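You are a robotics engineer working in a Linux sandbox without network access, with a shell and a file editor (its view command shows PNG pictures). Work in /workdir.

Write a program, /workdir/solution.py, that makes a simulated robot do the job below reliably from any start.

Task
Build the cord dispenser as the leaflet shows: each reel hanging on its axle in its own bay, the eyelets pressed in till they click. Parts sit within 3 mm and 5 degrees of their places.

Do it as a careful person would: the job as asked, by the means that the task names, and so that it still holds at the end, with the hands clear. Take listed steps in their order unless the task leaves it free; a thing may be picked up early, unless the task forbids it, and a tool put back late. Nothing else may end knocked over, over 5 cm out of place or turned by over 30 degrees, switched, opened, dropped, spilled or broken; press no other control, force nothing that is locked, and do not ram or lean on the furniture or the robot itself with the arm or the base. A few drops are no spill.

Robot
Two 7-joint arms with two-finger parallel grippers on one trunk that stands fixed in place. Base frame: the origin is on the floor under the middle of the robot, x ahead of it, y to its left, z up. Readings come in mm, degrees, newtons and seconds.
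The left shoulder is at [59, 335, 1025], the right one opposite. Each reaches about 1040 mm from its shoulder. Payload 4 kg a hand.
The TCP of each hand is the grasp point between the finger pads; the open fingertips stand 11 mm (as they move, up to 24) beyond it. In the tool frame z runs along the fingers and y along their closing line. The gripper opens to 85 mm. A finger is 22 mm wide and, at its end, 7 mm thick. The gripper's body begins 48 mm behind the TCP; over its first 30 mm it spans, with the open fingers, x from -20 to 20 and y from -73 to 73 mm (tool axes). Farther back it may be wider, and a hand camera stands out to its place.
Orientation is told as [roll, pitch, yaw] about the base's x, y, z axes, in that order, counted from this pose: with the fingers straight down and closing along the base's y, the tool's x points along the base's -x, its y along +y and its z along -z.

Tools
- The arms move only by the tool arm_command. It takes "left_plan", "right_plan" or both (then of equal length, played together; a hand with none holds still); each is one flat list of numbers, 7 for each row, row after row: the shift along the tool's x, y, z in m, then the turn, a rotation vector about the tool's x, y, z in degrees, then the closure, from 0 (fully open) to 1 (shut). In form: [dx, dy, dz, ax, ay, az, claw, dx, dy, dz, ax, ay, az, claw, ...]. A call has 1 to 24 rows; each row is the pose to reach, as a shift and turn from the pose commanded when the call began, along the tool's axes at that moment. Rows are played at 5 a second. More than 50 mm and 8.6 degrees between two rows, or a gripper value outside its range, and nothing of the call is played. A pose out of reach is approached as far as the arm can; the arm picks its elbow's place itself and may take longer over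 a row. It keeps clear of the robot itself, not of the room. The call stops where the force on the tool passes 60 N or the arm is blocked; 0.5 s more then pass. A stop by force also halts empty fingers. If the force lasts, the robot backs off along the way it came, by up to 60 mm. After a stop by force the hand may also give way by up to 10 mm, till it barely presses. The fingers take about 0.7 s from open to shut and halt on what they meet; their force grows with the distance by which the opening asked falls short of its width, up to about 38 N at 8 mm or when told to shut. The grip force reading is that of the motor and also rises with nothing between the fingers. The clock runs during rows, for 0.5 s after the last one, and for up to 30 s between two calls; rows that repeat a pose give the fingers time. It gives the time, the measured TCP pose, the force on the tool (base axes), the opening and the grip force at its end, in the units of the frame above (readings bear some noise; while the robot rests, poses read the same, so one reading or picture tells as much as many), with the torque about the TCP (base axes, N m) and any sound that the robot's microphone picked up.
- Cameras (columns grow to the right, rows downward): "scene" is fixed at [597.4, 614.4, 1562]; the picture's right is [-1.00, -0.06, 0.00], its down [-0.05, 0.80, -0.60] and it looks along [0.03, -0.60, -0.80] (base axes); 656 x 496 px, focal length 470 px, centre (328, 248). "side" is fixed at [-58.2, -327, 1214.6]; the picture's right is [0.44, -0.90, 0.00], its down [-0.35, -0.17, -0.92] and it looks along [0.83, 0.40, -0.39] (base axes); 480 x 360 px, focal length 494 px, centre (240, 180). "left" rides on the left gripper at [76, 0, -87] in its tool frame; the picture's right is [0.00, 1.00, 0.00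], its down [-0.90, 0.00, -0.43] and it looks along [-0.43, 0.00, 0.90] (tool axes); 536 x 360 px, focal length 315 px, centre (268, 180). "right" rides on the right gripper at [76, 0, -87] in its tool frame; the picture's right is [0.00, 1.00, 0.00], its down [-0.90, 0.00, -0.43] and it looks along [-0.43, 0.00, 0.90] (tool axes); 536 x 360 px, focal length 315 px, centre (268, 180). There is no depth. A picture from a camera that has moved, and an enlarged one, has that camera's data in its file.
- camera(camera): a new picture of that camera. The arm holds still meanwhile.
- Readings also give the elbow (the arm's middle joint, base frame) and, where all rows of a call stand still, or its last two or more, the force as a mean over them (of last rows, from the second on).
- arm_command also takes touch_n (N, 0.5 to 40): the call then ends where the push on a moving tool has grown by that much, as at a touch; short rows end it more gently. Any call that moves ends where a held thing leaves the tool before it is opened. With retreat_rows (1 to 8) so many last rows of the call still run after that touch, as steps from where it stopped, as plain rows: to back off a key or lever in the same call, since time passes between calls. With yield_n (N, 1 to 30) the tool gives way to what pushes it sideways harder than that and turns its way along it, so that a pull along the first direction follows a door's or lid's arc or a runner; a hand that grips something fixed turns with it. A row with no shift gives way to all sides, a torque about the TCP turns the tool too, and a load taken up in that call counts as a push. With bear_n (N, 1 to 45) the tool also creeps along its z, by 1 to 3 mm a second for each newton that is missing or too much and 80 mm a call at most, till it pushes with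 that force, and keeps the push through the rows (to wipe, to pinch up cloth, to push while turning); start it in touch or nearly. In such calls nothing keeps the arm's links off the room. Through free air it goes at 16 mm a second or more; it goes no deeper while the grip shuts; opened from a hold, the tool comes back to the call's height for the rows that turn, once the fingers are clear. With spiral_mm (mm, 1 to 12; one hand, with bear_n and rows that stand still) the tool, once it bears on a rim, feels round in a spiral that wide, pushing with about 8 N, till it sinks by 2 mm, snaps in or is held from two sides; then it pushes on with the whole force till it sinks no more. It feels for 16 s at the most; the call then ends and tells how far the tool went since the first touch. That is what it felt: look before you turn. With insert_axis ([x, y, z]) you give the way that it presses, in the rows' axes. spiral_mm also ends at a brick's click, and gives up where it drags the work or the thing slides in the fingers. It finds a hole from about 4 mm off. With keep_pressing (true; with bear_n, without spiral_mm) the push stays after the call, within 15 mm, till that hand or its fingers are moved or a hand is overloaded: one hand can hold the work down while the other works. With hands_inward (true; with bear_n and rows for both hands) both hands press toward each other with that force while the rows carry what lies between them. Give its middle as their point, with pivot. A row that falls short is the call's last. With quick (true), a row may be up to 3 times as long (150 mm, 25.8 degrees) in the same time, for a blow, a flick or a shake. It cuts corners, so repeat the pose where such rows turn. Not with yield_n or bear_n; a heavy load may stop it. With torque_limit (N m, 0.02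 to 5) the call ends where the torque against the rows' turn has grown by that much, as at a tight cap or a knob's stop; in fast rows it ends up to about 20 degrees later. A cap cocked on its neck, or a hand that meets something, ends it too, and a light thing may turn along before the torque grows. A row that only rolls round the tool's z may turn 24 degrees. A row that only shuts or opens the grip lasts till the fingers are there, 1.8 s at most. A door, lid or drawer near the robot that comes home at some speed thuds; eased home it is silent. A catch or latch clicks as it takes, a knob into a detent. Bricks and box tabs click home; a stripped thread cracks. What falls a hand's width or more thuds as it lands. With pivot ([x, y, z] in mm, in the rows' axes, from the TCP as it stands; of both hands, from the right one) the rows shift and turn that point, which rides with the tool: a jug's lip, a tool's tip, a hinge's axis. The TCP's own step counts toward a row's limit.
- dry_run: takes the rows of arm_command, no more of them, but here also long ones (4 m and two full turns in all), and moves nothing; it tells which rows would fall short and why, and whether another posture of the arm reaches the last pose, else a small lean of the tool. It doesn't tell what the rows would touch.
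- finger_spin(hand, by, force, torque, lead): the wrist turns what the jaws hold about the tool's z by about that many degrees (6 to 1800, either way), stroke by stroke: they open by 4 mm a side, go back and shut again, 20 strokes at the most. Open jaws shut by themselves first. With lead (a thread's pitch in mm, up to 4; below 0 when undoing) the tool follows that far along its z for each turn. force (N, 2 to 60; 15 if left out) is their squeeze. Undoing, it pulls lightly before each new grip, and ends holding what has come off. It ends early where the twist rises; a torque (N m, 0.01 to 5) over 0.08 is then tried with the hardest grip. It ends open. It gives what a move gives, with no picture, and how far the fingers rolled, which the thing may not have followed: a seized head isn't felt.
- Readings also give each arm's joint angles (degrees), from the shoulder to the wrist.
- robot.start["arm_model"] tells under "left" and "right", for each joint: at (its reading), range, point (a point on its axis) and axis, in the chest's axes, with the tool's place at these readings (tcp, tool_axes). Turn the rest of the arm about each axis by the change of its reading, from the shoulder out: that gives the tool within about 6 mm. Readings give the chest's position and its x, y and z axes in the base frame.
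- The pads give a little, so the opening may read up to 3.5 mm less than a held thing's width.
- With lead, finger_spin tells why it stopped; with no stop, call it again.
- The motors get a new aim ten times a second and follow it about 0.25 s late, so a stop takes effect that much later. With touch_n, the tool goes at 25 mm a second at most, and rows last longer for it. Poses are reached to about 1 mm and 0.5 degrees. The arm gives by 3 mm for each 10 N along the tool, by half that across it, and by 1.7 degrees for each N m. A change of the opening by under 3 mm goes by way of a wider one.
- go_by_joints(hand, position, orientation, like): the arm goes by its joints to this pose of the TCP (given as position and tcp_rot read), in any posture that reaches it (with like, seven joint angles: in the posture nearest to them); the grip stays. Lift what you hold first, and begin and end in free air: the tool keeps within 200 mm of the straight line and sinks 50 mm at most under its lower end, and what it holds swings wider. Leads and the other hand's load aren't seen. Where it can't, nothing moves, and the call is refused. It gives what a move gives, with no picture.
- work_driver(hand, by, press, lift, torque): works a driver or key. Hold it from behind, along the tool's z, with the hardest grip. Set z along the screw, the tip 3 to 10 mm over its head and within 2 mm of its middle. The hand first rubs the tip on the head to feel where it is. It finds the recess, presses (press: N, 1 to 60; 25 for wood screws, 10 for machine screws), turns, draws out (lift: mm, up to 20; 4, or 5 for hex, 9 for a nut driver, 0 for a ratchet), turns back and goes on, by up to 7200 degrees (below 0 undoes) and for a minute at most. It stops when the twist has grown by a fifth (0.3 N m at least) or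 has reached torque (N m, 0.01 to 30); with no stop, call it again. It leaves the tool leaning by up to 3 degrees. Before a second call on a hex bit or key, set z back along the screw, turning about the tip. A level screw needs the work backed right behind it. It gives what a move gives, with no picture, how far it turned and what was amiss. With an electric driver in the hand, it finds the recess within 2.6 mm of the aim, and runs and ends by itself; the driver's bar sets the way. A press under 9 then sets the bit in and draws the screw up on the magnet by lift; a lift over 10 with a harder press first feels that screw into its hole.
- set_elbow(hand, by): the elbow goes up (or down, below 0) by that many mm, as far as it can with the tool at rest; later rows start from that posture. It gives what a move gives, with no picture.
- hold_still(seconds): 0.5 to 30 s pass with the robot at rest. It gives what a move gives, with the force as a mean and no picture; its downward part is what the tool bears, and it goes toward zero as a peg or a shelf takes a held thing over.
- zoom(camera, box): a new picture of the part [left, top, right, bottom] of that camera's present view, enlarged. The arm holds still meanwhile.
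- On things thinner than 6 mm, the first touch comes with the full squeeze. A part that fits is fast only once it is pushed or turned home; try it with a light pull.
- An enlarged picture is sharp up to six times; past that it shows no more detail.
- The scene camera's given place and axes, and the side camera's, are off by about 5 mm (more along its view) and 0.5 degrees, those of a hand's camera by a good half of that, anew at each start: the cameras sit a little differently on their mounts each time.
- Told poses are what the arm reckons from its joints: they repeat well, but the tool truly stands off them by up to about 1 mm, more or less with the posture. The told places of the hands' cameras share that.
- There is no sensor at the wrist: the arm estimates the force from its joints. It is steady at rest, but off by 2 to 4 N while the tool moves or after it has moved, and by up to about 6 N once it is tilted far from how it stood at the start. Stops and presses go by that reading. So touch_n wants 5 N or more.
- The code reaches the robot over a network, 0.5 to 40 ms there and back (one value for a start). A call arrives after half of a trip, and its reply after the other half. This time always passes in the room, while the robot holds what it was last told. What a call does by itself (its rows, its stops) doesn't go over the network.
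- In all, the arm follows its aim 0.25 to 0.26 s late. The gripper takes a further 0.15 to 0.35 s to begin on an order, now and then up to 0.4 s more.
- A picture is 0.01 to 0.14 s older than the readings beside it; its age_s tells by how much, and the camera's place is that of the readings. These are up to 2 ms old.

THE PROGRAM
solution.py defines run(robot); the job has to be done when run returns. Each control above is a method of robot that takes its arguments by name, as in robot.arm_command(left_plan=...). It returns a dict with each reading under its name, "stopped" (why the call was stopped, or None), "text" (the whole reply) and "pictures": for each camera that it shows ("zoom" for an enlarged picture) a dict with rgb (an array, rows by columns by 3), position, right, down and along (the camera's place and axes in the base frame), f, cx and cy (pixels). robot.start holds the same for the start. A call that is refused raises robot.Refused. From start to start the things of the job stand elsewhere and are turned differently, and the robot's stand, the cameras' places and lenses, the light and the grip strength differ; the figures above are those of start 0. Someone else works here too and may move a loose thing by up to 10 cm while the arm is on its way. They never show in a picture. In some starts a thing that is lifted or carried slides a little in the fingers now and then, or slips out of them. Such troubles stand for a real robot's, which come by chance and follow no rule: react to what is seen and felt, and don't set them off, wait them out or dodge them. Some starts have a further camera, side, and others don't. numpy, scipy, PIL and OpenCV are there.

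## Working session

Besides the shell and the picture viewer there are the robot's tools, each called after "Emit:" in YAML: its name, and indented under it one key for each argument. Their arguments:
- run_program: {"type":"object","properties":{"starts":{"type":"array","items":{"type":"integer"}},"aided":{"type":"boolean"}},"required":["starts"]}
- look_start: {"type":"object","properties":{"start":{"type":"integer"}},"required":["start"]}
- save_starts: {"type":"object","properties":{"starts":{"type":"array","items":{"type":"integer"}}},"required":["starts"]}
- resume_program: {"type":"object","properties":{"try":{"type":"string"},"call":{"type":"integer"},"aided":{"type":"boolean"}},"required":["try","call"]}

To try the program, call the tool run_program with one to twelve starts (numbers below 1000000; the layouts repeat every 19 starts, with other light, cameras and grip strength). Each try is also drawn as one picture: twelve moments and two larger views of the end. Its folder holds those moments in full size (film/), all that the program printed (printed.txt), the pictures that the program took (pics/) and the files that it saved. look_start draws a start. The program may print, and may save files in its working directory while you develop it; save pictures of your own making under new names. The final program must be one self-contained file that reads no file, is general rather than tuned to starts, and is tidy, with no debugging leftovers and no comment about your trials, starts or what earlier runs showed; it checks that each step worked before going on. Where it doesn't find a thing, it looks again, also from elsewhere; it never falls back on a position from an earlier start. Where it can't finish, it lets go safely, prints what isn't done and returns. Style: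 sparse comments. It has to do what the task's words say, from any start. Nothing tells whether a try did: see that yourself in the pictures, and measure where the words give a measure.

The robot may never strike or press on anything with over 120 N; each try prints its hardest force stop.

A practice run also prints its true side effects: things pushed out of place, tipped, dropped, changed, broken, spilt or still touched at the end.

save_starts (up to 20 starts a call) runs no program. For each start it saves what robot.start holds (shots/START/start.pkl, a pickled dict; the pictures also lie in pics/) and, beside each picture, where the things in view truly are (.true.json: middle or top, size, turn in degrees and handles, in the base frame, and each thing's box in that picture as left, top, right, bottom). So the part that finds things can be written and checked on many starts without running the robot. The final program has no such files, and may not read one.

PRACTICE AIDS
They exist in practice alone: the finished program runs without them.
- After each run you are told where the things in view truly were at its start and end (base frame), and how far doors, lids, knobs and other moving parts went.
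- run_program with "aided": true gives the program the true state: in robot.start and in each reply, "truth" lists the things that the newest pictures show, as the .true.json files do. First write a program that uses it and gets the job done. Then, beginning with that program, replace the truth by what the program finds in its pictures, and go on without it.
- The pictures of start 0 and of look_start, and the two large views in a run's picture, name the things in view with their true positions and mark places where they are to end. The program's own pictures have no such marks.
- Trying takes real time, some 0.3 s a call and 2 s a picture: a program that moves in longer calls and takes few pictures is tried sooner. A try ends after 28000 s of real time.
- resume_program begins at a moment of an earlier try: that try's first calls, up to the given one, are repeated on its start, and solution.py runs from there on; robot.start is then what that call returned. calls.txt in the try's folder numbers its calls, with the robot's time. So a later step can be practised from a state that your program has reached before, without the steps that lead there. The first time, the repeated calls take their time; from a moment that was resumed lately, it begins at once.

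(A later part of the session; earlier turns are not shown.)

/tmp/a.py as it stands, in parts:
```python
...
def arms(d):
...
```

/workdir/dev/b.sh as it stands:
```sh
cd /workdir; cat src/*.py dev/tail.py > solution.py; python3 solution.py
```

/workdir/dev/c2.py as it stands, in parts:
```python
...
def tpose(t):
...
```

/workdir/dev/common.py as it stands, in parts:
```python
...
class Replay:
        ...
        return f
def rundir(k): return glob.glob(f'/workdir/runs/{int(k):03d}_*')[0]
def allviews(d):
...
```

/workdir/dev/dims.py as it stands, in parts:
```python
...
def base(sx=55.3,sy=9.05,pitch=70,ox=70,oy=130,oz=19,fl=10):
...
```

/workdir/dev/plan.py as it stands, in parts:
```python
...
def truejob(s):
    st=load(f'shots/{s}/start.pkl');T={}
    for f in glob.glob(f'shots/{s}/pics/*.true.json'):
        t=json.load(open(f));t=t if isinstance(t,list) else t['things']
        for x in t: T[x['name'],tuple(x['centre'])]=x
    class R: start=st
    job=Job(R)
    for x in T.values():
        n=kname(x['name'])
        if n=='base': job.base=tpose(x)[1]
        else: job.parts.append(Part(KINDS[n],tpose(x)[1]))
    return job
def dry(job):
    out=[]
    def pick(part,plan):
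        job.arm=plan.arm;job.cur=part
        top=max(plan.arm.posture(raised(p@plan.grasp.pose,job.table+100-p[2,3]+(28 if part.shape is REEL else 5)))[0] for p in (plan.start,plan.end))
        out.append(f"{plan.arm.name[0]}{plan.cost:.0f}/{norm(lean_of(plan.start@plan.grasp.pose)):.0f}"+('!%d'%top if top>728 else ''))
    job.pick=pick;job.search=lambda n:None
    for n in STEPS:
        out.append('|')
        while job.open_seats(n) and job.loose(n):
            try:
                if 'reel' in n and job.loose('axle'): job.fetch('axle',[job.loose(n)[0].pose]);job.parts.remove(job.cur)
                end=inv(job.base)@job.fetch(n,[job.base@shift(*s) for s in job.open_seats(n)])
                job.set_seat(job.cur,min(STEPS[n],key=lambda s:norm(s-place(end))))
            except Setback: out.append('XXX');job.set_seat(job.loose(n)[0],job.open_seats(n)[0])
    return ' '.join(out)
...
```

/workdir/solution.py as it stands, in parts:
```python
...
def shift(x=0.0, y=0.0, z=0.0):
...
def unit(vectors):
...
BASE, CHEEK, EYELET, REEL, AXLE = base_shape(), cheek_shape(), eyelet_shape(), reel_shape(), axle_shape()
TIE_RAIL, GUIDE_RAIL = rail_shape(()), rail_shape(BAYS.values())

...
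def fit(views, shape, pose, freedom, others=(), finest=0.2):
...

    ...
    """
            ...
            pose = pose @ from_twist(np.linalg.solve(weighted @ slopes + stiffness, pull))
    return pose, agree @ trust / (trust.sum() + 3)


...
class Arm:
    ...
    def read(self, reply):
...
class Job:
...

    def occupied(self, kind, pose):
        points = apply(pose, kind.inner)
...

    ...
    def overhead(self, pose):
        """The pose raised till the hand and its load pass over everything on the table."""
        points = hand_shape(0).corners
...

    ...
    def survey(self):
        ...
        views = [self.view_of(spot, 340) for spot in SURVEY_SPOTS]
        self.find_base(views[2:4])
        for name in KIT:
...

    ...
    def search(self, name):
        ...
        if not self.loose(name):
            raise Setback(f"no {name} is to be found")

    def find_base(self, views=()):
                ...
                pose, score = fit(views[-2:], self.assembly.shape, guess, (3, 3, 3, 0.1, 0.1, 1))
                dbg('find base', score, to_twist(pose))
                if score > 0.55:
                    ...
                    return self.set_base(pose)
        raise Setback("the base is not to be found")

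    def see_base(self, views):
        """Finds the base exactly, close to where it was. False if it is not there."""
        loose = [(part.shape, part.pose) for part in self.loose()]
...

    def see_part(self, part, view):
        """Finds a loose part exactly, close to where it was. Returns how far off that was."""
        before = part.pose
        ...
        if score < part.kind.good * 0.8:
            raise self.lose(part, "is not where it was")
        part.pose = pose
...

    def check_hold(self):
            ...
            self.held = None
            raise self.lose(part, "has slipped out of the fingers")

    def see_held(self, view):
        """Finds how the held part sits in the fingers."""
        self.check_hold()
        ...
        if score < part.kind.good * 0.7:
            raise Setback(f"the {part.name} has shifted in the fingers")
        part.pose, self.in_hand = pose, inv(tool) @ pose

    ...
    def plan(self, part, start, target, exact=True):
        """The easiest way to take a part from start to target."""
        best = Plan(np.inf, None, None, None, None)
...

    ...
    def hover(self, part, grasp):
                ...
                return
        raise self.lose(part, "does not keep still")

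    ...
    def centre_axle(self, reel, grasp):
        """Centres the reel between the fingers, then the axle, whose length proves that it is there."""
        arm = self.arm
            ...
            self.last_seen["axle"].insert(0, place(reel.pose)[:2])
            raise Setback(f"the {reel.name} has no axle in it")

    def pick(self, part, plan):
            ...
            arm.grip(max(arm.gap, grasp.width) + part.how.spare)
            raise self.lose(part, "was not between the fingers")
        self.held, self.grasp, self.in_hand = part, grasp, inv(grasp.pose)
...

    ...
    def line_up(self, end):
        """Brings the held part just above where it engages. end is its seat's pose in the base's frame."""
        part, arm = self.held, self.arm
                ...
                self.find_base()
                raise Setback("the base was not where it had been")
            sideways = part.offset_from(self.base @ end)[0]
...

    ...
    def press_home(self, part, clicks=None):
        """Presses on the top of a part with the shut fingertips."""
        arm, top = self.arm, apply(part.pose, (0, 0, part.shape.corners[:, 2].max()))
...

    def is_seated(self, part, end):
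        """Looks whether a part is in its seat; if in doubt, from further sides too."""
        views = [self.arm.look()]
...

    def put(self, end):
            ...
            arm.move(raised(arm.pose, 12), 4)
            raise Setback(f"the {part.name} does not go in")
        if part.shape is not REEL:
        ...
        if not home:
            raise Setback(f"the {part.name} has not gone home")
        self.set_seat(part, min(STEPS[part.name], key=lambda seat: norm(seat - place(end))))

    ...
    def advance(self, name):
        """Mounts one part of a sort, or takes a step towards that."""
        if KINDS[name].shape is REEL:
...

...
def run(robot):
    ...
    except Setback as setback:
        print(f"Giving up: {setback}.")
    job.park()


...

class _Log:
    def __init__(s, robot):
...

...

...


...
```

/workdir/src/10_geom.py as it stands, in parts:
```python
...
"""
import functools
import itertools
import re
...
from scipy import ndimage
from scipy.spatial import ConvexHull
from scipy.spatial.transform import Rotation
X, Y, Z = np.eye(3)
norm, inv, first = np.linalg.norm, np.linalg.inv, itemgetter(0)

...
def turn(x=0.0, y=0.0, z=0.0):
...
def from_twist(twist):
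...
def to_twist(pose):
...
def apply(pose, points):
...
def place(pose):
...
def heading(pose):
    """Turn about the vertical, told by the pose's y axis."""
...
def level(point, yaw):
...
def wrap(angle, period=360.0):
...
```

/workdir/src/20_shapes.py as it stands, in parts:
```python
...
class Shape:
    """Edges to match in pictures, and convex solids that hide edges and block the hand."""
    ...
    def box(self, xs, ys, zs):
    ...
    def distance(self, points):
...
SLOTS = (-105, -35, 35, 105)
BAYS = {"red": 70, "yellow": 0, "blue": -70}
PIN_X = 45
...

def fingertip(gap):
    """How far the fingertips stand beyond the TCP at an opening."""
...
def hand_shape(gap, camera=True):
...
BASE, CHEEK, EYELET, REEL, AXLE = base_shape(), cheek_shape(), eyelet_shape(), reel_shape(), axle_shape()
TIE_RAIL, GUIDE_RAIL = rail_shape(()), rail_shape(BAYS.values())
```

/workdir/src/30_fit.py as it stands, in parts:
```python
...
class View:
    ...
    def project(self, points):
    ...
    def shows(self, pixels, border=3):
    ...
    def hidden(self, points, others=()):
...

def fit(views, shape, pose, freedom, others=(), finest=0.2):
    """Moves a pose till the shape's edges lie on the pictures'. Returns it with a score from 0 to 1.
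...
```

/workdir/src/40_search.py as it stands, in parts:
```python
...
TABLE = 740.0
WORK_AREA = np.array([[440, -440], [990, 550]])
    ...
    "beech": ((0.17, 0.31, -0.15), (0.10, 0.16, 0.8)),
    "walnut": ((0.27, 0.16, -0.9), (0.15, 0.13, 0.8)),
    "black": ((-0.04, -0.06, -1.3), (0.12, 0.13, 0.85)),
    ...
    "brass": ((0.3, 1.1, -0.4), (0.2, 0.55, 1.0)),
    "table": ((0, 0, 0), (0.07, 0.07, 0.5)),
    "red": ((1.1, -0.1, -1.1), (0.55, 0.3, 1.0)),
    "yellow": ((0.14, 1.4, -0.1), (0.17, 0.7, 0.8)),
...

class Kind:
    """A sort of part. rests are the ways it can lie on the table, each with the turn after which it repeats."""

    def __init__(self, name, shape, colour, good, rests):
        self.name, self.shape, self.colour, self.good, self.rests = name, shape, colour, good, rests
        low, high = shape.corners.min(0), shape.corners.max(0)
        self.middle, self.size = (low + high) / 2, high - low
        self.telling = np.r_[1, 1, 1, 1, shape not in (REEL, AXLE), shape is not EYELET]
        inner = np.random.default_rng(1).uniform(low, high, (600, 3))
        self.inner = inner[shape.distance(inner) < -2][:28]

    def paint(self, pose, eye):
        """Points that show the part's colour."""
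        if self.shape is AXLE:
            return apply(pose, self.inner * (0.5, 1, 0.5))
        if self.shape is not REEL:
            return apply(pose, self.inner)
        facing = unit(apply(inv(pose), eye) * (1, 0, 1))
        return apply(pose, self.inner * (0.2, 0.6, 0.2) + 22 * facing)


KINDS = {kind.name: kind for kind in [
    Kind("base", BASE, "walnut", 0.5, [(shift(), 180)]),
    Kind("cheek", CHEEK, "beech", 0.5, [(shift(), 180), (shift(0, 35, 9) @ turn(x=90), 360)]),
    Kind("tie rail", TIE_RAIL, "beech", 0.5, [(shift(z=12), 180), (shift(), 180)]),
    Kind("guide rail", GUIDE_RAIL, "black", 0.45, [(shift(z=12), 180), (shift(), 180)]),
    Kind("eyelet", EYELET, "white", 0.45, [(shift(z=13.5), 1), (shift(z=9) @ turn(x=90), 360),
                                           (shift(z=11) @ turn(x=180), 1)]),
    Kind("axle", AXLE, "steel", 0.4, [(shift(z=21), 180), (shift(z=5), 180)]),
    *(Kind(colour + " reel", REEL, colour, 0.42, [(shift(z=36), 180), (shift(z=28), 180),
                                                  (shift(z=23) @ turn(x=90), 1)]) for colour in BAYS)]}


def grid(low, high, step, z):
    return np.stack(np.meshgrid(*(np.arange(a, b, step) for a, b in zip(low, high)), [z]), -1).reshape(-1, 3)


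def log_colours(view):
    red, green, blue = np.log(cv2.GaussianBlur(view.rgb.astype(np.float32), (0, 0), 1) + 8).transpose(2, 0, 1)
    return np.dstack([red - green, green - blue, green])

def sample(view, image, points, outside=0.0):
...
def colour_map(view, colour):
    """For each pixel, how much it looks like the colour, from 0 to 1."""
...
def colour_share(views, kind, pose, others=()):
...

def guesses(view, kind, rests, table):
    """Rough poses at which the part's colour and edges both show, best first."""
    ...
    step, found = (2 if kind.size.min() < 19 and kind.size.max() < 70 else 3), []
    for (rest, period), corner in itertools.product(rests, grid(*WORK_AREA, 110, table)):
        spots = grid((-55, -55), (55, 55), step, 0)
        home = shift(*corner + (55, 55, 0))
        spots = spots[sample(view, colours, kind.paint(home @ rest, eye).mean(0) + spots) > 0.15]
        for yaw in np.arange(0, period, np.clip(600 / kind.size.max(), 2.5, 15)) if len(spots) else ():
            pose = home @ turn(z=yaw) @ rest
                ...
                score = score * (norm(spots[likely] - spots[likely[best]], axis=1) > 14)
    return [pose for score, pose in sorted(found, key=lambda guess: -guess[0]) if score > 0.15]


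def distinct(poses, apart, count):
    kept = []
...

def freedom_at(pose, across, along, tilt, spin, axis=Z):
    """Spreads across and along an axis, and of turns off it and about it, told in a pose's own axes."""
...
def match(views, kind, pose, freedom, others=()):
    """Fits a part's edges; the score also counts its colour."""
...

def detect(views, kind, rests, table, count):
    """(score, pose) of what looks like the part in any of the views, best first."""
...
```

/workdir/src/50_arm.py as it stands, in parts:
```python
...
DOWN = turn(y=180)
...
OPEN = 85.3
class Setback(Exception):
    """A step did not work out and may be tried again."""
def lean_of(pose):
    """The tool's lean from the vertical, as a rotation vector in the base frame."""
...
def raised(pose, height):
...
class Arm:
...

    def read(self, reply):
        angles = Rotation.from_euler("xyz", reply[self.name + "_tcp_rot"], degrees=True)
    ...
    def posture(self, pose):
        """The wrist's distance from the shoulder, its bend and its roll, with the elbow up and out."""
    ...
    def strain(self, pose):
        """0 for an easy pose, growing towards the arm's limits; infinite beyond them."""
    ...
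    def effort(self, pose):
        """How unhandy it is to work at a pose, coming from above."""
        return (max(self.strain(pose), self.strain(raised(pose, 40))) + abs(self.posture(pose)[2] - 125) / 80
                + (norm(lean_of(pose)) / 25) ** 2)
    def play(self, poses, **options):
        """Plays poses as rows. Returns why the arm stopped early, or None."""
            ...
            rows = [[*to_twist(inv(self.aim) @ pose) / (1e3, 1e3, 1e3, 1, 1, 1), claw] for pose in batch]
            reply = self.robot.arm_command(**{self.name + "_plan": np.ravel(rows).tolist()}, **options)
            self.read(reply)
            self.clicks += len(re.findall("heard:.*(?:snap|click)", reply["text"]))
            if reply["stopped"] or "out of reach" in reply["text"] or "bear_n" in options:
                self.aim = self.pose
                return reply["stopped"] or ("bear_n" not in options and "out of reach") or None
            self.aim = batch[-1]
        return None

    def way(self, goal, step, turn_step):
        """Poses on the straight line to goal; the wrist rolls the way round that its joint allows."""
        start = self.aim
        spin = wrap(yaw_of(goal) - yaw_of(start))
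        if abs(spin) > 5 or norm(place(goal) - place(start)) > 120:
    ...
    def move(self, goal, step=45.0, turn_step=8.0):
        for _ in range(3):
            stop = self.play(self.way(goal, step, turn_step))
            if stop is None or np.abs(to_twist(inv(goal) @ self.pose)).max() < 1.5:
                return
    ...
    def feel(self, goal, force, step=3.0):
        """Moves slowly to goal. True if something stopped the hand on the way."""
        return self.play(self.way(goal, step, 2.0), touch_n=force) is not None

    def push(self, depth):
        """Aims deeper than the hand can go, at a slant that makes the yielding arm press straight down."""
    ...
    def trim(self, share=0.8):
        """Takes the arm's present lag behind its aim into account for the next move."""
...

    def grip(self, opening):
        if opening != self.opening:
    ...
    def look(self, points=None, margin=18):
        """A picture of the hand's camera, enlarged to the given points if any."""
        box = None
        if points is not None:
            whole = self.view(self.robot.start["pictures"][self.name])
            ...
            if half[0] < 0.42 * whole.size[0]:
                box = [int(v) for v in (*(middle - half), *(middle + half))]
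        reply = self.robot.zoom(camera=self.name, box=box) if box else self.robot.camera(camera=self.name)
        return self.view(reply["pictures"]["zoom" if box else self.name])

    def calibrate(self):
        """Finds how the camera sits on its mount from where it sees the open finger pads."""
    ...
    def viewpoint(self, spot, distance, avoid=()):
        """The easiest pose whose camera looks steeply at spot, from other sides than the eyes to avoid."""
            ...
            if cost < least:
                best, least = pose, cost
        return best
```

View /workdir/pics/a.png

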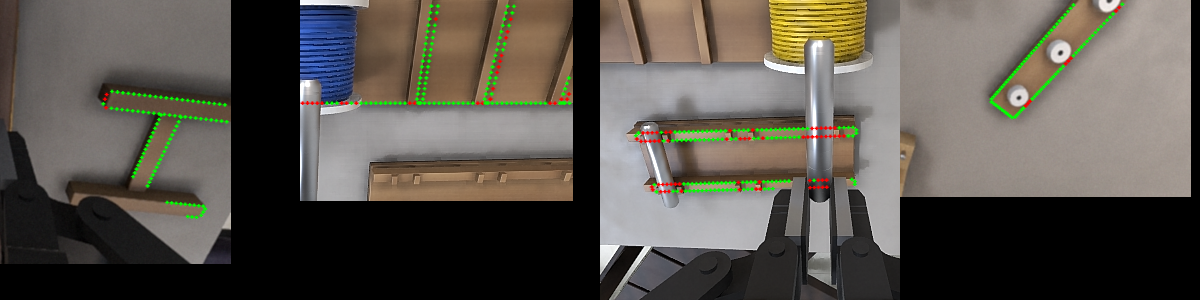

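```bash
cd /workdir && cat > dev/sc.py <<'E'
exec(open('/workdir/dev/common.py').read())
import inspect
S={};rng=np.random.default_rng(0)
for d in sys.argv[1:]:
    src=open(f'/workdir/runs/{d}/solution.py').read().split('class _Log')[0]
    src=src.replace("    return pose, agree @ trust / (trust.sum() + 3)","""    mean = agree @ trust / (trust.sum() + 3)
    across = np.vstack([m.across for m in matches]); an = np.arange(8) * np.pi / 8
    w = trust[:, None] * (across @ np.array([np.cos(an), np.sin(an)])) ** 8
    LAST[:] = mean, ((agree @ w + 1.5 * mean) / (w.sum(0) + 1.5)).min()
    return pose, mean""")
    G={'dbg':lambda *a:None,'LAST':[0,0]};exec(src,G);f0=G['fit']
    def f(views,shape,pose,freedom,*a,**k):
        st=[x.function for x in inspect.stack(0)[1:4]]
        who=[w for w in st if w in('see_base','see_part','see_held','is_seated','find_base')]
        r=f0(views,shape,pose,freedom,*a,**k)
        nm=[n for n in('CHEEK','TIE_RAIL','GUIDE_RAIL','EYELET','AXLE','REEL') if G[n] is shape]
        if who and who[0] in('see_base','see_part'):
            S.setdefault(who[0]+str(nm),[]).append(G['LAST'][:])
            if who[0]=='see_base':
                for j in range(2):
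                    G['LAST'][:]=0,0
                    off=shift(rng.choice((-1,1))*rng.uniform(15,60),rng.normal()*3) if j else shift(*rng.uniform(20,100)*unit(rng.normal(size=2)))
                    f0(views,shape,pose@off,freedom,*a,**k);S.setdefault('wrong%d'%j,[]).append(G['LAST'][:])
        return r
    G['fit']=f
    try: G['run'](Replay('/workdir/runs/'+d))
    except BaseException as e: print('end',repr(e)[:60])
for k,v in S.items():
    v=np.array(v);q=(0,5,50,95,100);print(k,len(v),'mean',np.percentile(v[:,0],q),'geo',np.percentile(np.sqrt(v.prod(1)),q))
E
python3 dev/sc.py 008_start0 010_start4 010_start13 009_start1 009_start5 | grep -v Trying
```

```text
Giving up: the axle is out of reach.
Giving up: the axle was in the way of the fingers.
end Setback('the tie rail is out of reach')
end Setback('the tie rail is out of reach')
see_part['CHEEK'] 32 mean [0.67 0.67 0.72 0.75 0.77] geo [0.54 0.56 0.61 0.66 0.68]
see_base[] 151 mean [0.54 0.58 0.72 0.92 0.93] geo [0.53 0.56 0.67 0.92 0.93]
wrong0 151 mean [0.04 0.09 0.18 0.42 0.78] geo [0.01 0.07 0.14 0.3  0.56]
wrong1 151 mean [0.07 0.14 0.25 0.59 0.78] geo [0.05 0.1  0.19 0.35 0.54]
see_part['TIE_RAIL'] 5 mean [0.73 0.74 0.84 0.91 0.93] geo [0.62 0.66 0.84 0.93 0.94]
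see_part['GUIDE_RAIL'] 7 mean [0.67 0.69 0.74 0.76 0.77] geo [0.64 0.66 0.72 0.76 0.76]
see_part['EYELET'] 12 mean [0.58 0.62 0.73 0.76 0.76] geo [0.57 0.62 0.71 0.75 0.76]
see_part['AXLE'] 9 mean [0.41 0.41 0.58 0.65 0.66] geo [0.39 0.4  0.51 0.63 0.65]
see_part['REEL'] 14 mean [0.26 0.54 0.82 0.9  0.9 ] geo [0.21 0.51 0.81 0.89 0.89]
```

```bash
cd /workdir && cp -r src /tmp/src_bak2 && python3 - <<'E'
p='src/30_fit.py';s=open(p).read()
s=s.replace("    return pose, agree @ trust / (trust.sum() + 3)\n","""    return pose, rating(agree, trust, np.vstack([m.across for m in matches]))
""")
s=s.replace('''def fit(views''','''def rating(agree, trust, across):
    """How well edges agree, from 0 to 1: overall, and those of the direction that agrees least."""
    overall, angles = agree @ trust / (trust.sum() + 3), np.arange(8) * np.pi / 8
    weights = trust[:, None] * (across @ np.array([np.cos(angles), np.sin(angles)])) ** 8
    return np.sqrt(overall * np.min((agree @ weights + 1.5 * overall) / (weights.sum(0) + 1.5)))


def fit(views''')
open(p,'w').write(s)

p='src/20_shapes.py';s=open(p).read()
s=s.replace('''def fingertip(gap)''','''def rack_shape(*boxes):
    """The piece of a rack that lies under one part, in that part's frame; each box has a twin opposite."""
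    shape = Shape(8)
    for (xs, ys, zs), e in itertools.product(boxes, (-1, 1)):
        shape.box(e * np.array(xs), e * np.array(ys), zs)
    return shape


def fingertip(gap)''')
s=s.rstrip('\n')+'''
RACKS = {
    **dict.fromkeys((TIE_RAIL, GUIDE_RAIL), rack_shape(((-27, 27), (30, 40), (-12, 0)),
                                                       ((21, 33), (-30, 30), (-12, -6)))),
    EYELET: rack_shape(((-19, 19), (-19, 19), (-13.7, 0))),
    AXLE: rack_shape(((-27, 27), (17, 22.5), (-21, -5)), ((-27, 27), (0, 17), (-21, -15))),
    REEL: rack_shape(((0, 42), (-28, 28), (-36, -28)), ((18, 24), (-28, 28), (-28, -21))),
}

'''
open(p,'w').write(s)

p='src/40_search.py';s=open(p).read()
a=s.index('class Kind:');b=s.index('def grid(')
s=s[:a]+'''class Kind:
    """A sort of part.

    good is the score that shows it to be there, and home its height over the table as it is laid out.
    flat are the turns about its x and y with which it can lie by itself, propped those with which it may lean.
    """

    def __init__(self, name, shape, colour, good, home=0, flat=(), propped=()):
        self.name, self.shape, self.colour, self.good = name, shape, colour, good
        self.axis = {REEL: Y, AXLE: Y, EYELET: Z}.get(shape, 0 * Z)
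        self.telling = np.r_[1, 1, 1, 1 - self.axis]
        self.size = np.ptp(shape.corners, axis=0)
        inner = shape.corners.min(0) + self.size * np.random.default_rng(1).random((600, 3))
        self.inner = inner[shape.distance(inner) < -2][:28]
        self.rests = [shift(z=home)] + [self.resting(angles, 0) for angles in flat]
        self.odd_rests = [self.resting(angles, 0) for angles in propped] + [
            self.resting(angles, height) for angles in {(0, 0), *flat} for height in (12, 22)]

    def resting(self, angles, height):
        return shift(z=height - apply(turn(*angles), self.shape.corners)[:, 2].min()) @ turn(*angles)

    def yaws(self, rest):
        """Turns about the vertical that between them cover all the looks of a rest."""
        if abs(rest[2, :3] @ self.axis) > 0.999:
            return [0]
        return np.arange(0, 180 if abs(rest[2, 2]) > 0.999 else 360, np.clip(600 / self.size.max(), 2.5, 15))

    def paint(self, pose, eye):
        """Points that show the part's colour."""
        if self.shape is AXLE:
            return apply(pose, self.inner * (0.5, 1, 0.5))
        if self.shape is not REEL:
            return apply(pose, self.inner)
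        sight = apply(inv(pose), eye)
        away = np.clip(-5 * sight[1] / (norm(sight[::2]) + 1), -16, 16)
        spread = (0.2, 0.6 - abs(away) / 32, 0.2)
        return apply(pose, self.inner * spread + 22 * unit(sight * (1, 0, 1)) + away * Y)

    def plainest(self, pose, table):
        """The most upright of the poses that look the same, set exactly on a rest if it nearly has one."""
        if self.axis.any():
            up = np.roll(self.axis, 1)
            angle = np.arctan2(pose[2, :3] @ np.cross(self.axis, up), pose[2, :3] @ up)
            pose = pose @ turn(*np.degrees(angle) * self.axis)
        if self.shape is TIE_RAIL and pose[2, 2] < 0:
            pose = pose @ shift(z=10) @ turn(y=180)
        nearest = np.abs(pose[2, :3]).argmax()
        tilt = np.cross(pose[:3, nearest] * np.sign(pose[2, nearest]), Z) @ pose[:3, :3]
        if norm(tilt) < 0.12 and norm(np.cross(tilt, self.shape.corners), axis=1).max() < 2:
            pose = pose @ turn(*np.degrees(tilt))
            for rest in self.rests:
                if abs(rest[2, nearest]) > 0.9 and abs(table + rest[2, 3] - pose[2, 3]) < 2.5:
                    pose[2, 3] = table + rest[2, 3]
        return pose


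KINDS = {kind.name: kind for kind in [
    Kind("base", BASE, "walnut", 0.45),
    Kind("cheek", CHEEK, "beech", 0.42, 0, [(90, 0)], [(25, 0), (45, 0), (62, 0), (76, 0), (105, 0), (0, 10)]),
    Kind("tie rail", TIE_RAIL, "beech", 0.45, 12, [(0, 0), (0, 90)], [(6, 0), (14, 0), (25, 0), (0, 35)]),
    Kind("guide rail", GUIDE_RAIL, "black", 0.42, 12, [(0, 0), (0, 90), (0, 180)], [(6, 0), (14, 0), (25, 0), (0, 35)]),
    Kind("eyelet", EYELET, "white", 0.42, 13.7, [(0, 0), (90, 0), (180, 0)], [(45, 0), (130, 0)]),
    Kind("axle", AXLE, "steel", 0.38, 21, [(0, 0)], [(12, 0), (25, 0), (45, 0)]),
    *(Kind(colour + " reel", REEL, colour, 0.42, 36, [(0, 0), (90, 0)], [(11, 0), (25, 0), (50, 0), (75, 0)])
      for colour in BAYS)]}


'''+s[b:]
s=s.replace("for (rest, period), corner in","for rest, corner in")
s=s.replace("for yaw in np.arange(0, period, np.clip(600 / kind.size.max(), 2.5, 15)) if len(spots) else ():","for yaw in kind.yaws(rest) if len(spots) else ():")
s=s.replace('''        spots = spots[sample(view, colours, kind.paint(home @ rest, eye).mean(0) + spots) > 0.15]
''','''        rest = shift(*-apply(rest, kind.inner).mean(0)[:2]) @ rest
        spots = spots[sample(view, colours, kind.paint(home @ rest, eye)[:3] + spots[:, None]).max(1) > 0.3]
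''')
a=s.index('def distinct(');b=s.index('def freedom_at')
s=s[:a]+'''def alike(a, b, apart):
    return norm(place(a) - place(b)) < apart and np.abs(np.abs(a[:3, :3].T @ b[:3, :3]) - np.eye(3)).max() < 0.5


def distinct(poses, apart, count):
    kept = []
    for pose in poses:
        near = [other for other in kept if norm(place(pose) - place(other)) < 2.5 * apart]
        if len(kept) < count and len(near) < 4 and not any(alike(pose, other, apart) for other in near):
            kept.append(pose)
    return kept


'''+s[b:]
a=s.index('def detect(')
s=s[:a]+'''def occupied(kind, pose, others):
    points = apply(pose, kind.inner)
    return any(np.mean(shape.distance(apply(inv(at), points)) < 1) > 0.25
               for shape, at in others if norm(place(at) - place(pose)) < 200)


def candidates(view, kind, rests, table, others, count):
    """The best guesses at a part that clash with none of the other things."""
    free = (pose for pose in guesses(view, kind, rests, table) if not occupied(kind, pose, others))
    return distinct(itertools.islice(free, 400), 9, count)


def detect(views, kind, rests, table, others=(), count=8):
    """(score, pose) of what looks like the part in any of the views, best first."""
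    found = []
    for view in views:
        for guess in candidates(view, kind, rests, table, others, count):
            freedom = freedom_at(guess, 2, *((3, 3) if rests is kind.odd_rests else (0.5, 0.2)), 2)
            pose, score = match([view], kind, guess, freedom, others)
            points = apply(pose, kind.inner)
            shown = np.mean(view.shows(view.project(points)) & ~view.hidden(points, others))
            found.append((score * min(1, 0.3 + shown), pose))
    return sorted(found, key=first, reverse=True)

'''
s=s.replace("return [pose for score, pose in sorted(found, key=lambda guess: -guess[0]) if score > 0.15]","return [pose for score, pose in sorted(found, key=first, reverse=True) if score > 0.15]")
s=s.replace('''    "table": ((0, 0, 0), (0.07, 0.07, 0.5)),\n''','')
open(p,'w').write(s)

p='src/50_arm.py';s=open(p).read()
s=s.replace('''            reply = self.robot.arm_command(**{self.name + "_plan": np.ravel(rows).tolist()}, **options)
            self.read(reply)
            self.clicks += len(re.findall("heard:.*(?:snap|click)", reply["text"]))
            if reply["stopped"] or "out of reach" in reply["text"] or "bear_n" in options:
                self.aim = self.pose
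                return reply["stopped"] or ("bear_n" not in options and "out of reach") or None
''','''            reply = self.call(self.robot.arm_command, **{self.name + "_plan": np.ravel(rows).tolist()}, **options)
            self.read(reply)
            if reply["stopped"] or "out of reach" in reply["text"]:
                self.aim = self.pose
                return reply["stopped"] or "out of reach"
''')
s=s.replace('''    def read(self, reply):''','''    def call(self, control, **arguments):
        try:
            reply = control(**arguments)
        except self.robot.Refused as refusal:
            raise Setback(f"the robot refused a call: {refusal}") from refusal
        self.clicks += len(re.findall("heard:.*(?:snap|click)", reply["text"]))
        return reply

    def read(self, reply):''')
s=s.replace('''        reply = self.robot.zoom(camera=self.name, box=box) if box else self.robot.camera(camera=self.name)
        return self.view(reply["pictures"]["zoom" if box else self.name])
''','''        return self.view(self.call(self.robot.camera, camera=self.name)["pictures"][self.name])
''')
s=s.replace('''        box = None
''','').replace('''                box = [int(v) for v in (*(middle - half), *(middle + half))]
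''','''                box = [int(v) for v in (*(middle - half), *(middle + half))]
                return self.view(self.call(self.robot.zoom, camera=self.name, box=box)["pictures"]["zoom"])
''')
s=s.replace('''            stop = self.play(self.way(goal, step, turn_step))
''','''            gap = self.gap
            stop = self.play(self.way(goal, step, turn_step))
            if self.gap < gap - 6:
                raise Setback(f"something has slipped out of the {self.name} hand")
''')
s=s.replace('''    def grip(self''','''    def settle(self, goal):
        """Moves to a goal nearby as exactly as the arm can."""
        for _ in range(3):
            self.trim()
            self.move(goal, 3)
            if norm(to_twist(inv(goal) @ self.pose)) < 0.55:
                return

    def grip(self''')
s=s.replace('''                best, least = pose, cost
        return best''','''                best, least = pose, cost
        return self.viewpoint(spot - 0.05 * out, distance) if best is None else best''')
open(p,'w').write(s)
E
cat > src/55_bench.py <<'E'

# ---------------------------------------------------------------- how each part is handled

# A grasp's pose is the tool's, in the part's frame. One that is not exact only serves to move a part on the table.
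Grasp = namedtuple("Grasp", "cost width pose exact")
# spare: extra opening on the way in; twins: turns that leave the part the same;
# entry: the height above its seat at which it meets its neighbours; engaged: the height below which it is in.
Handling = namedtuple("Handling", "spare twins entry engaged grasps")
Plan = namedtuple("Plan", "cost arm grasp start end")


def pinch(cost, point, width, depth, lean=0, yaw=0, tilt=0, exact=True):
    """A grasp with the fingertips depth past point; lean turns about the closing line, tilt about the part's y."""
    pose = shift(*point) @ turn(y=-tilt) @ turn(z=yaw) @ turn(y=-lean) @ DOWN @ shift(z=depth - fingertip(width))
    return Grasp(cost, width, pose, exact)


def both_ways(*values):
    return sorted({e * value for value in values for e in (-1, 1)}, key=abs)


LEANS = both_ways(*range(0, 41, 5))


def cheek_grasps():
    for lean in LEANS:
        yield pinch(0, (0, 0, 50), 18, 14, lean)
    for lean in both_ways(0, 20, 35, 45, 55, 90):
        yield pinch(4, (0, 0, 52), 44, 1.5, lean, 90, exact=False)


def rail_grasps():
    """A tilted hand holds a rail across its diagonal, and so reaches farther."""
    for tilt, depth, y, lean in itertools.product(both_ways(0, 12, 17, 22, 28), (10, 7, 4), both_ways(0, 7),
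                                                  both_ways(0, 5, 10, 15)):
        yield pinch(abs(lean) / 10 + abs(y) / 10 + 2 * bool(tilt) + ((10 - depth) / 3) ** 2,
                    (0, y, 5), 23.5 if tilt else 22, depth, lean, 90, tilt)
    for y, depth in itertools.product(both_ways(0, 55, 95), (3.5, -0.5)):
        for tilt in both_ways(0, 25, 90, 155):
            yield pinch(6 + abs(y) / 20 - depth / 2, (0, y, 5), 10 if abs(tilt) == 90 else 23, depth, 0, 90, tilt, False)


def eyelet_grasps():
    for lean in range(0, 56, 5):
        yield pinch(lean / 10, (0, 0, 5.5), 18, max(0.5, 4 - lean / 8), lean)
    for lean in both_ways(20, 45, 65, 90, 115, 135, 180):
        yield pinch(5, (0, 0, 5.5), 18, 5 if abs(lean) == 90 else 0.5 if abs(lean) < 120 else -2.5, lean,
                    exact=abs(lean) < 50)


def axle_grasps():
    for tilt, depth in itertools.product(both_ways(0, 5, 10, 15, 20, 30), (7.5, 3.5)):
        yield pinch(7.5 - depth + abs(tilt) / 10, (0, -34.5, 0), 10, depth, 0, -90, tilt)
    for y, lean, depth in itertools.product(both_ways(0, 15, 30), both_ways(0, 25, 50), (3.5, 1)):
        yield pinch(5 - depth + abs(y) / 15, (0, y, 0), 10, depth, lean, -90, exact=False)


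def reel_grasps():
    for lean in LEANS:
        yield pinch(0, (0, 0, 18.5), 46, 4 - 8 * np.tan(np.radians(abs(lean))), lean)
    for lean, tilt in itertools.product(both_ways(0, 30), range(0, 360, 30)):
        yield pinch(4, (0, lean / 6, 0), 46, 6, lean, 90, tilt, False)


HALF_TURNS = [turn(), turn(z=180)]
HANDLING = {
    CHEEK: Handling(16, HALF_TURNS, 12, 8, [*cheek_grasps()]),
    **dict.fromkeys((TIE_RAIL, GUIDE_RAIL), Handling(9, HALF_TURNS, 11, 7, [*rail_grasps()])),
    EYELET: Handling(10, [turn(z=yaw) for yaw in range(0, 360, 15)], 10, 6.5, [*eyelet_grasps()]),
    AXLE: Handling(12, HALF_TURNS, 3, 3, [*axle_grasps()]),
    REEL: Handling(26, HALF_TURNS, 20, 9, [*reel_grasps()]),
}

# The leaflet's steps: a sort of part and its seats in the frame of the dispenser's base.
STEPS = {
    "cheek": [(0, y, 8) for y in SLOTS],
    "tie rail": [(PIN_X, 0, 38)],
    "guide rail": [(-PIN_X, 0, 38)],
    "eyelet": [(-PIN_X, y, 52) for y in BAYS.values()],
    **{colour + " reel": [(0, y, 63.5)] for colour, y in BAYS.items()},
}
KIT = {**{name: len(seats) for name, seats in STEPS.items()}, "axle": len(BAYS)}


# ---------------------------------------------------------------- what is known of the things on the table

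class Part:
    def __init__(self, kind, pose):
        self.kind, self.name, self.shape, self.pose = kind, kind.name, kind.shape, pose
        self.how = HANDLING[self.shape]
        self.seat = None

    def corners(self):
        return apply(self.pose, self.shape.corners)

    def sideways_from(self, pose):
        return norm((self.corners() - apply(pose, self.shape.corners))[:, :2], axis=1).max()


class Bench:
    def __init__(self):
        self.table, self.base, self.assembly = TABLE, None, BASE
        self.parts, self.racks, self.threaded, self.blocked = [], [], set(), []
        self.homes = {name: [] for name in KIT}
        self.last_seen = {}

    def things(self, *but):
        return [(BASE, self.base), *self.racks] + [(part.shape, part.pose) for part in self.parts if part not in but]

    def loose(self, name=None):
        return [part for part in self.parts if not part.seat and name in (None, part.name)]

    def open_seats(self, name):
        return [seat for seat in STEPS[name] if all(part.seat != seat for part in self.parts)]

    def missing(self, name):
        known = sum(part.name == name for part in self.parts)
        return known + len(self.threaded) * (name == "axle") < KIT[name]

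    def add(self, kind, pose):
        pose = kind.plainest(pose, self.table)
        self.parts.append(Part(kind, pose))
        homes = self.homes[kind.name]
        at_home = pose[2, 2] > 0.999 and abs(pose[2, 3] - self.table - kind.rests[0][2, 3]) < 1
        if at_home and len(homes) < KIT[kind.name]:
            homes.append(pose)
            if kind.shape in RACKS:
                self.racks.append((RACKS[kind.shape], pose))

    def lose(self, part, why):
        self.parts.remove(part)
        self.last_seen[part.name] = place(part.pose)
        return Setback(f"the {part.name} {why}")

    def set_base(self, pose):
        self.base = pose
        for part in self.parts:
            if part.seat:
                part.pose = pose @ shift(*part.seat)

    def set_seat(self, part, seat):
        part.seat, whole = seat, Shape(6)
        whole.add(self.assembly, 0 * Z)
        whole.add(part.shape, np.array(seat))
        self.assembly = whole
        self.set_base(self.base)
        self.blocked.clear()

    def top(self, *but):
        return max([self.table + 70] + [part.corners()[:, 2].max() for part in self.parts if part not in but])

    def room(self, points, *but, within=8):
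        """How far the points stay from the table and the things on it."""
        room = min(points[:, 2].min() - self.table, within)
        points = points[points[:, 2] < self.table + 130]
        for shape, at in self.things(*but):
            local = apply(inv(at), points)
            local = local[((local > shape.corners.min(0) - within) & (local < shape.corners.max(0) + within)).all(1)]
            if len(local):
                room = min(room, shape.distance(local).min())
        return room

    def easiest(self, arm, part, pose, grasp, gap):
        """(cost, pose) of the twin of a part's pose at which the grasp is easiest."""
        best = (np.inf, pose)
        for cost, twin in sorted(((arm.effort(pose @ t @ grasp), pose @ t) for t in part.how.twins), key=first):
            if cost < best[0]:
                tool = twin @ grasp
                room = self.room(apply(tool, hand_shape(gap).skin), part)
                cost += 3 * max(0, 1 - room) + 6 * sum(norm(to_twist(inv(tool) @ bad)) < 10 for bad in self.blocked)
                best = min(best, (cost if room > -2.5 else np.inf, twin), key=first)
        return best

    def free_spots(self, part):
        """The roomiest spot near a part, and the roomiest near the middle of the table."""
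        spots = grid((520, -220), (780, 330), 25, self.table)
        taken = np.vstack([apply(at, shape.skin)[:, :2] for shape, at in self.things(part)])
        lack = np.maximum(part.kind.size.max() / 2 + 45 - KDTree(taken).query(spots[:, :2])[0], 0)
        return [spots[np.argmin(8 * lack + norm(spots - near, axis=1))]
                for near in (place(part.pose), (600, 0, self.table))]

    def stations(self, part):
        """(cost, pose) of the places where a part can be set down to be grasped anew."""
        kind, found = part.kind, [(0, home) for home in self.homes[part.name]]
        rolls = {EYELET: (90,), TIE_RAIL: (0, 40, -40), GUIDE_RAIL: (0, 40, -40, 100, -100)}.get(part.shape, (0,))
        for spot, yaw, roll in itertools.product(self.free_spots(part), range(0, 360, 45), rolls):
            if yaw < 180 or part.shape is EYELET:
                found.append((8, level(spot, yaw) @ kind.resting((0, roll), 0)))
        outline = part.shape.skin * 1.1
        return [(cost, pose) for cost, pose in found if not alike(pose, part.pose, 3)
                and self.room(apply(raised(pose, 4 + part.how.entry * (not cost)), outline), part) > 0]

E
cat > src/60_job.py <<'E'

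# ---------------------------------------------------------------- the job

SURVEY_SPOTS = ((620, -230), (790, -200), (740, 30), (590, 30), (620, 310), (810, 290))


class Job:
    def __init__(self, robot):
        self.arms = [Arm(robot, "left"), Arm(robot, "right")]
        self.arm = self.arms[0]
        self.bench = Bench()
        self.held = self.grasp = self.in_hand = None
        self.tries_in_hand = 0

    # ------------------------------------------------------------ moving about

    def overhead(self, pose):
        """The pose raised till the hand and its load pass over everything on the table."""
        points = hand_shape(0).corners
        if self.held:
            points = np.vstack([points, apply(self.in_hand, self.held.shape.corners)])
        return raised(pose, max(0, self.bench.top(self.held) + 18 - apply(pose, points)[:, 2].min()))

    def travel(self, goal):
        arm, step = self.arm, 25 if self.held else 45
        if norm((place(goal) - place(arm.aim))[:2]) > 25 or norm(to_twist(inv(arm.aim) @ goal)[3:]) > 12:
            for via in (self.overhead(arm.aim), self.overhead(goal)):
                if not np.allclose(via, arm.aim) and not np.allclose(via, goal):
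                    arm.move(via, step)
        arm.move(goal, step)

    def skim(self, goal):
        """Carries the held part to goal at the height of goal, if nothing is in the way."""
        arm = self.arm
        start = raised(arm.aim, max(0, goal[2, 3] - arm.aim[2, 3]))
        points = np.vstack([hand_shape(self.grasp.width).skin, apply(self.in_hand, self.held.shape.skin)])
        if min(self.bench.room(apply(pose, points), self.held) for pose in arm.way(start, goal, 9, 5)) < 3:
            return self.travel(goal)
        arm.move(start, 12)
        return arm.move(goal, 12)

    def park(self):
        self.travel(level((470, self.arm.side * 470, 1080), self.arm.side * 45) @ DOWN)

    def use(self, arm):
        if arm is not self.arm:
            self.park()
            self.arm = arm

    # ------------------------------------------------------------ finding things

    def view_of(self, spot, distance, avoid=()):
        """A view of a spot on the table, from another side than the views to avoid."""
        spot = np.r_[spot[:2], self.bench.table + 25]
        if not self.held:
            self.use(min(self.arms, key=lambda arm: norm(spot - arm.shoulder) - 120 * (arm is self.arm)))
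        self.travel(self.overhead(self.arm.viewpoint(spot, distance, [place(view.pose) for view in avoid])))
        if not self.held:
            self.arm.grip(OPEN)
        view = self.arm.look()
        if self.held:
            self.check_hold()
            view.screens.append((self.held.shape, self.held.pose))
        return view

    def survey(self):
        bench = self.bench
        for arm in self.arms:
            arm.calibrate()
        views = [self.view_of(spot, 340) for spot in SURVEY_SPOTS]
        self.find_base(views[2:4])
        if not label_shows(views, bench.base):
            bench.set_base(bench.base @ turn(z=180))
        for name, count in KIT.items():
            kind = KINDS[name]
            for score, pose in detect(views, kind, kind.rests[:1], bench.table, bench.things(), 3 * count + 3):
                if bench.missing(name) and score > kind.good and not occupied(kind, pose, bench.things()):
                    bench.add(kind, pose)
                    dbg('found', kind.name, score, to_twist(pose))

    def find_base(self, views=()):
        bench, views = self.bench, list(views)
        known = bench.base is not None
        facing = heading(bench.base) if known else 0
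        for spot in [*([place(bench.base)] * 2 if known else [None]), *SURVEY_SPOTS]:
            if spot is not None:
                views.append(self.view_of(spot, 340, views))
            trials = [fit(views[-2:], bench.assembly, level(place(guess), facing + wrap(heading(guess) - facing, 180)),
                          (3, 3, 1 if known else 5, 0.1, 0.1, 1))
                      for view in views[-2:] for guess in base_guesses(view, bench)]
            pose, score = max(trials, key=second, default=(None, 0))
            dbg('find base', score, pose is not None and to_twist(pose))
            if score > 0.5:
                if not known and abs(pose[2, 3] - bench.table) > 4:
                    bench.table = pose[2, 3]
                return bench.set_base(level((*pose[:2, 3], bench.table), heading(pose)))
        raise Setback("the base is not to be found")

    def search(self, name):
        """Looks for the missing parts of a sort, first where one was last seen."""
        bench, kind, views, examined = self.bench, KINDS[name], [], []
        for spot in [bench.last_seen[name]] * 2 * (name in bench.last_seen) + [*SURVEY_SPOTS] if bench.missing(name) else ():
            views.append(self.view_of(spot, 290, views))
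            for rests in (kind.rests, kind.odd_rests):
                for score, pose in detect(views[-1:], kind, rests, bench.table, bench.things())[:4]:
                    if score > 0.65 * kind.good and all(norm(place(pose) - other) > 35 for other in examined):
                        examined.append(place(pose))
                        dbg(' candidate', score, to_twist(pose))
                        if self.examine(kind, pose) and not bench.missing(name):
                            return
        if not bench.loose(name):
            raise Setback(f"no {name} is to be found")

    def examine(self, kind, guess):
        """Looks at what may be a part from several sides. True if it is one; it is then added to the bench."""
        bench, wide, close, poses = self.bench, [], [], [guess]
        middle = apply(guess, kind.inner).mean(0)
        for _ in range(3):
            wide.append(self.view_of(middle, 200 + kind.size.max() / 3, wide))
            close.append(self.arm.look(apply(guess, kind.shape.corners), 40) if kind.size.max() < 100 else wide[-1])
            poses += candidates(wide[-1], kind, kind.rests + kind.odd_rests, bench.table, bench.things(), 5,
                                (middle[:2] - 55, middle[:2]))
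        trials = [(pose, 0) for pose in poses]
        for spread, keep in ((3, 6), (1.5, 3), (1, 1)):
            freedom = np.r_[[spread] * 3, np.minimum(spread * 4, spread * 200 / np.maximum(
                np.roll(kind.size, 1), np.roll(kind.size, 2)))]
            trials = sorted((match(close, kind, pose, freedom, bench.things()) for pose, _ in trials),
                            key=second)[-keep:]
        pose, score = trials[0]
        dbg(' examine', kind.name, score, to_twist(kind.plainest(pose, bench.table)))
        if score < 0.9 * kind.good or occupied(kind, pose, bench.things()):
            return False
        bench.add(kind, pose)
        return True

    # ------------------------------------------------------------ measuring

    def see_base(self, views, shifts=(0,)):
        """Finds the base exactly, close to where it was. False if it is not there."""
        bench = self.bench
        loose = [(part.shape, part.pose) for part in bench.loose()]
        guess = level(place(bench.base), heading(bench.base))
        pose, score = max((fit(views, bench.assembly, guess @ shift(x), (2, 2, 1, 0.15, 0.15, 0.8), loose)
                           for x in shifts), key=second)
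        dbg('  base', score, to_twist(pose))
        there = score > KINDS["base"].good and norm(place(pose) - place(guess)) < 10
        if there:
            bench.set_base(pose)
        return there

    def see_part(self, part, view, coloured=True):
        """Finds a loose part exactly, close to where it was. Returns how far off that was."""
        before, others = part.pose, self.bench.things(part)
        freedom = freedom_at(before, 2.5, 0.1, 0.1, 2) * part.kind.telling
        pose, score = fit([view], part.shape, before, freedom, others)
        dbg('  see', part.name, score, to_twist(inv(before) @ pose), place(pose), colour_share([view], part.kind, pose, others))
        if score < 0.85 * part.kind.good or coloured and colour_share([view], part.kind, pose, others) < 0.25:
            raise self.bench.lose(part, "is not where it was")
        part.pose = pose
        return part.sideways_from(before)

    def check_hold(self):
        part = self.held
        part.pose = self.arm.pose @ self.in_hand
        if self.arm.gap < self.grasp.width / 2:
            self.held = None
            raise self.bench.lose(part, "has slipped out of the fingers")

    def see_held(self, view=None):
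        """Finds how the held part sits in the fingers."""
        self.check_hold()
        part, tool, guess = self.held, self.arm.pose, self.held.pose
        small = part.shape in (EYELET, AXLE)
        if small or view is None:
            view = self.arm.look(part.corners(), 30)
        freedom = freedom_at(guess, 1.5, 0.4, 0.4, 0.2 if small else 2, tool[:3, 1]) * part.kind.telling
        if part.shape in (TIE_RAIL, GUIDE_RAIL):
            freedom[4] = 2
        for width in (1, 4):
            trials = [fit([view], part.shape, raised(guess, -slid), freedom * width) for slid in (0, 4, 8, 12, 16)]
            pose, score = max(trials, key=lambda trial: trial[1] - 0.005 * norm(place(trial[0]) - place(guess)))
            dbg('  held', score, to_twist(inv(guess) @ pose), 'gap', self.arm.gap)
            if score > part.kind.good:
                if part.shape is AXLE and abs(pose[2, 3] - guess[2, 3]) < 1.5:
                    pose[2, 3] = guess[2, 3]
                part.pose, self.in_hand = pose, inv(tool) @ pose
                return
        raise Setback(f"the {part.name} has shifted in the fingers")

    # ------------------------------------------------------------ planning

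    def plan(self, part, start, target, exact=True):
        """The easiest way to take a part from start to target."""
        best, easiest = Plan(np.inf, None, None, None, None), self.bench.easiest
        for arm, grasp in itertools.product(self.arms, part.how.grasps):
            cost = grasp.cost + (arm is not self.arm)
            if cost < best.cost and (grasp.exact or not exact):
                taking, source = easiest(arm, part, start, grasp.pose, grasp.width + part.how.spare)
                if cost + taking < best.cost:
                    putting, end = easiest(arm, part, raised(target, 1), grasp.pose, grasp.width + 8)
                    best = min(best, Plan(cost + taking + putting, arm, grasp, source, raised(end, -1)), key=first)
        return best

    def fetch(self, name, targets):
        """Picks up the handiest part for the most awkward of the targets, and returns that target."""
        for _ in range(4):
            self.search(name)
            plan, part = max((min(((self.plan(part, part.pose, target), part) for part in self.bench.loose(name)),
                                  key=lambda option: option[0].cost) for target in targets),
                             key=lambda option: option[0].cost)
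            dbg(' plan', name, plan.arm and plan.arm.name, plan.cost, plan.arm and (place(plan.start), lean_of(plan.start @ plan.grasp.pose), np.array(plan.arm.posture(plan.start @ plan.grasp.pose)), np.array(plan.arm.posture(plan.end @ plan.grasp.pose))))
            if plan.cost < 14 or not self.rearrange(part, targets, plan.cost):
                self.pick(part, plan)
                return plan.end
        raise Setback(f"the {name} cannot be taken to its place")

    def rearrange(self, part, targets, limit=np.inf):
        """Sets a part down where it is easier to take on to a target. False if that gains nothing."""
        options = []
        for extra, station in self.bench.stations(part):
            plan = self.plan(part, part.pose, station, exact=False)
            if plan.arm:
                onward = min((self.plan(part, station, target).cost for target in targets), default=0)
                if station[2, 2] > part.pose[2, 2] + 0.4:
                    onward = min(onward, 100 - 30 * station[2, 2])
                if onward < limit - 4:
                    options.append(plan._replace(cost=extra + plan.cost + onward))
        if options:
            plan = min(options, key=first)
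            dbg(' rearrange', part.name, plan.arm.name, plan.cost, to_twist(plan.end), lean_of(plan.start @ plan.grasp.pose), lean_of(plan.end @ plan.grasp.pose))
            self.pick(part, plan)
            self.set_down(plan.end)
        return bool(options)

    # ------------------------------------------------------------ picking up and setting down

    def hover(self, part, grasp):
        """Brings the open hand just short of its grasp and finds the part exactly."""
        for _ in range(4):
            goal = part.pose @ grasp.pose
            self.travel(raised(goal, part.corners()[:, 2].max() + 14 - apply(goal, hand_shape(0).corners)[:, 2].min()))
            self.arm.grip(grasp.width + part.how.spare)
            if self.see_part(part, self.arm.look(part.corners())) < 4:
                return
        raise self.bench.lose(part, "does not keep still")

    def reach_down(self, part, grasp):
        arm, goal = self.arm, part.pose @ grasp.pose
        arm.trim()
        if arm.feel(raised(goal, -0.3), 8, 5) is not None and arm.pose[2, 3] > goal[2, 3] + 3:
            self.bench.blocked.append(goal)
            arm.move(raised(arm.pose, 30))
            raise self.bench.lose(part, "cannot be reached by the fingers")

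    def centre_axle(self, reel, grasp):
        """Centres the reel between the fingers, then the axle, whose length proves that it is there."""
        arm = self.arm
        self.reach_down(reel, grasp)
        arm.grip(grasp.width - 2)
        arm.grip(OPEN)
        self.reach_down(reel, pinch(0, (0, 0, 0), 63, 7, np.degrees(np.arcsin(grasp.pose[0, 2]))))
        arm.grip(59)
        length = arm.gap
        dbg('  squeeze', arm.gap)
        arm.grip(grasp.width + reel.how.spare)
        arm.move(raised(reel.pose @ grasp.pose, 3), 8)
        if length < 60.5:
            self.bench.threaded.remove(reel.name)
            self.bench.last_seen["axle"] = place(reel.pose)
            raise Setback(f"the {reel.name} has no axle in it")

    def pick(self, part, plan):
        if not plan.arm:
            raise Setback(f"the {part.name} is out of reach")
        self.use(plan.arm)
        arm, grasp, part.pose = plan.arm, plan.grasp, plan.start
        self.hover(part, grasp)
        if part.name in self.bench.threaded and grasp.exact:
            self.centre_axle(part, grasp)
        self.reach_down(part, grasp)
        arm.grip(0)
        lag = to_twist(inv(arm.pose) @ part.pose @ grasp.pose)
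        dbg('  gap', arm.gap, arm.force, lag)
        if abs(arm.gap - grasp.width + 1) > (3 if grasp.exact else 8):
            self.bench.blocked.append(part.pose @ grasp.pose)
            arm.grip(max(arm.gap, grasp.width) + part.how.spare)
            arm.move(raised(arm.aim, 30))
            raise self.bench.lose(part, "was not between the fingers")
        self.held, self.grasp, self.tries_in_hand = part, grasp, 0
        self.in_hand = from_twist(lag * (1, 0, 1, 0, 1, 0)) @ inv(grasp.pose)
        arm.move(raised(arm.aim, 14), 5)

    def let_go(self):
        self.check_hold()
        self.held = None
        self.arm.grip(self.arm.gap + 9)

    def set_down(self, pose=None):
        """Sets the held part down at pose, or else wherever that is easiest."""
        part, arm, bench = self.held, self.arm, self.bench
        if pose is None:
            options = [(extra, *bench.easiest(arm, part, station, inv(self.in_hand), self.grasp.width + 8))
                       for extra, station in bench.stations(part)]
            pose = min(options, key=lambda option: option[0] + min(option[1], 99))[2]
        self.travel(raised(pose @ inv(self.in_hand), 25))
        with contextlib.suppress(Setback):
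            self.see_held()
        if self.held:
            arm.settle(raised(pose @ inv(self.in_hand), 13))
            arm.feel(raised(pose @ inv(self.in_hand), -0.5), 6, 2)
            self.let_go()
            arm.move(raised(arm.aim, 35), 8)
            bench.parts.remove(part)
            bench.add(part.kind, pose)

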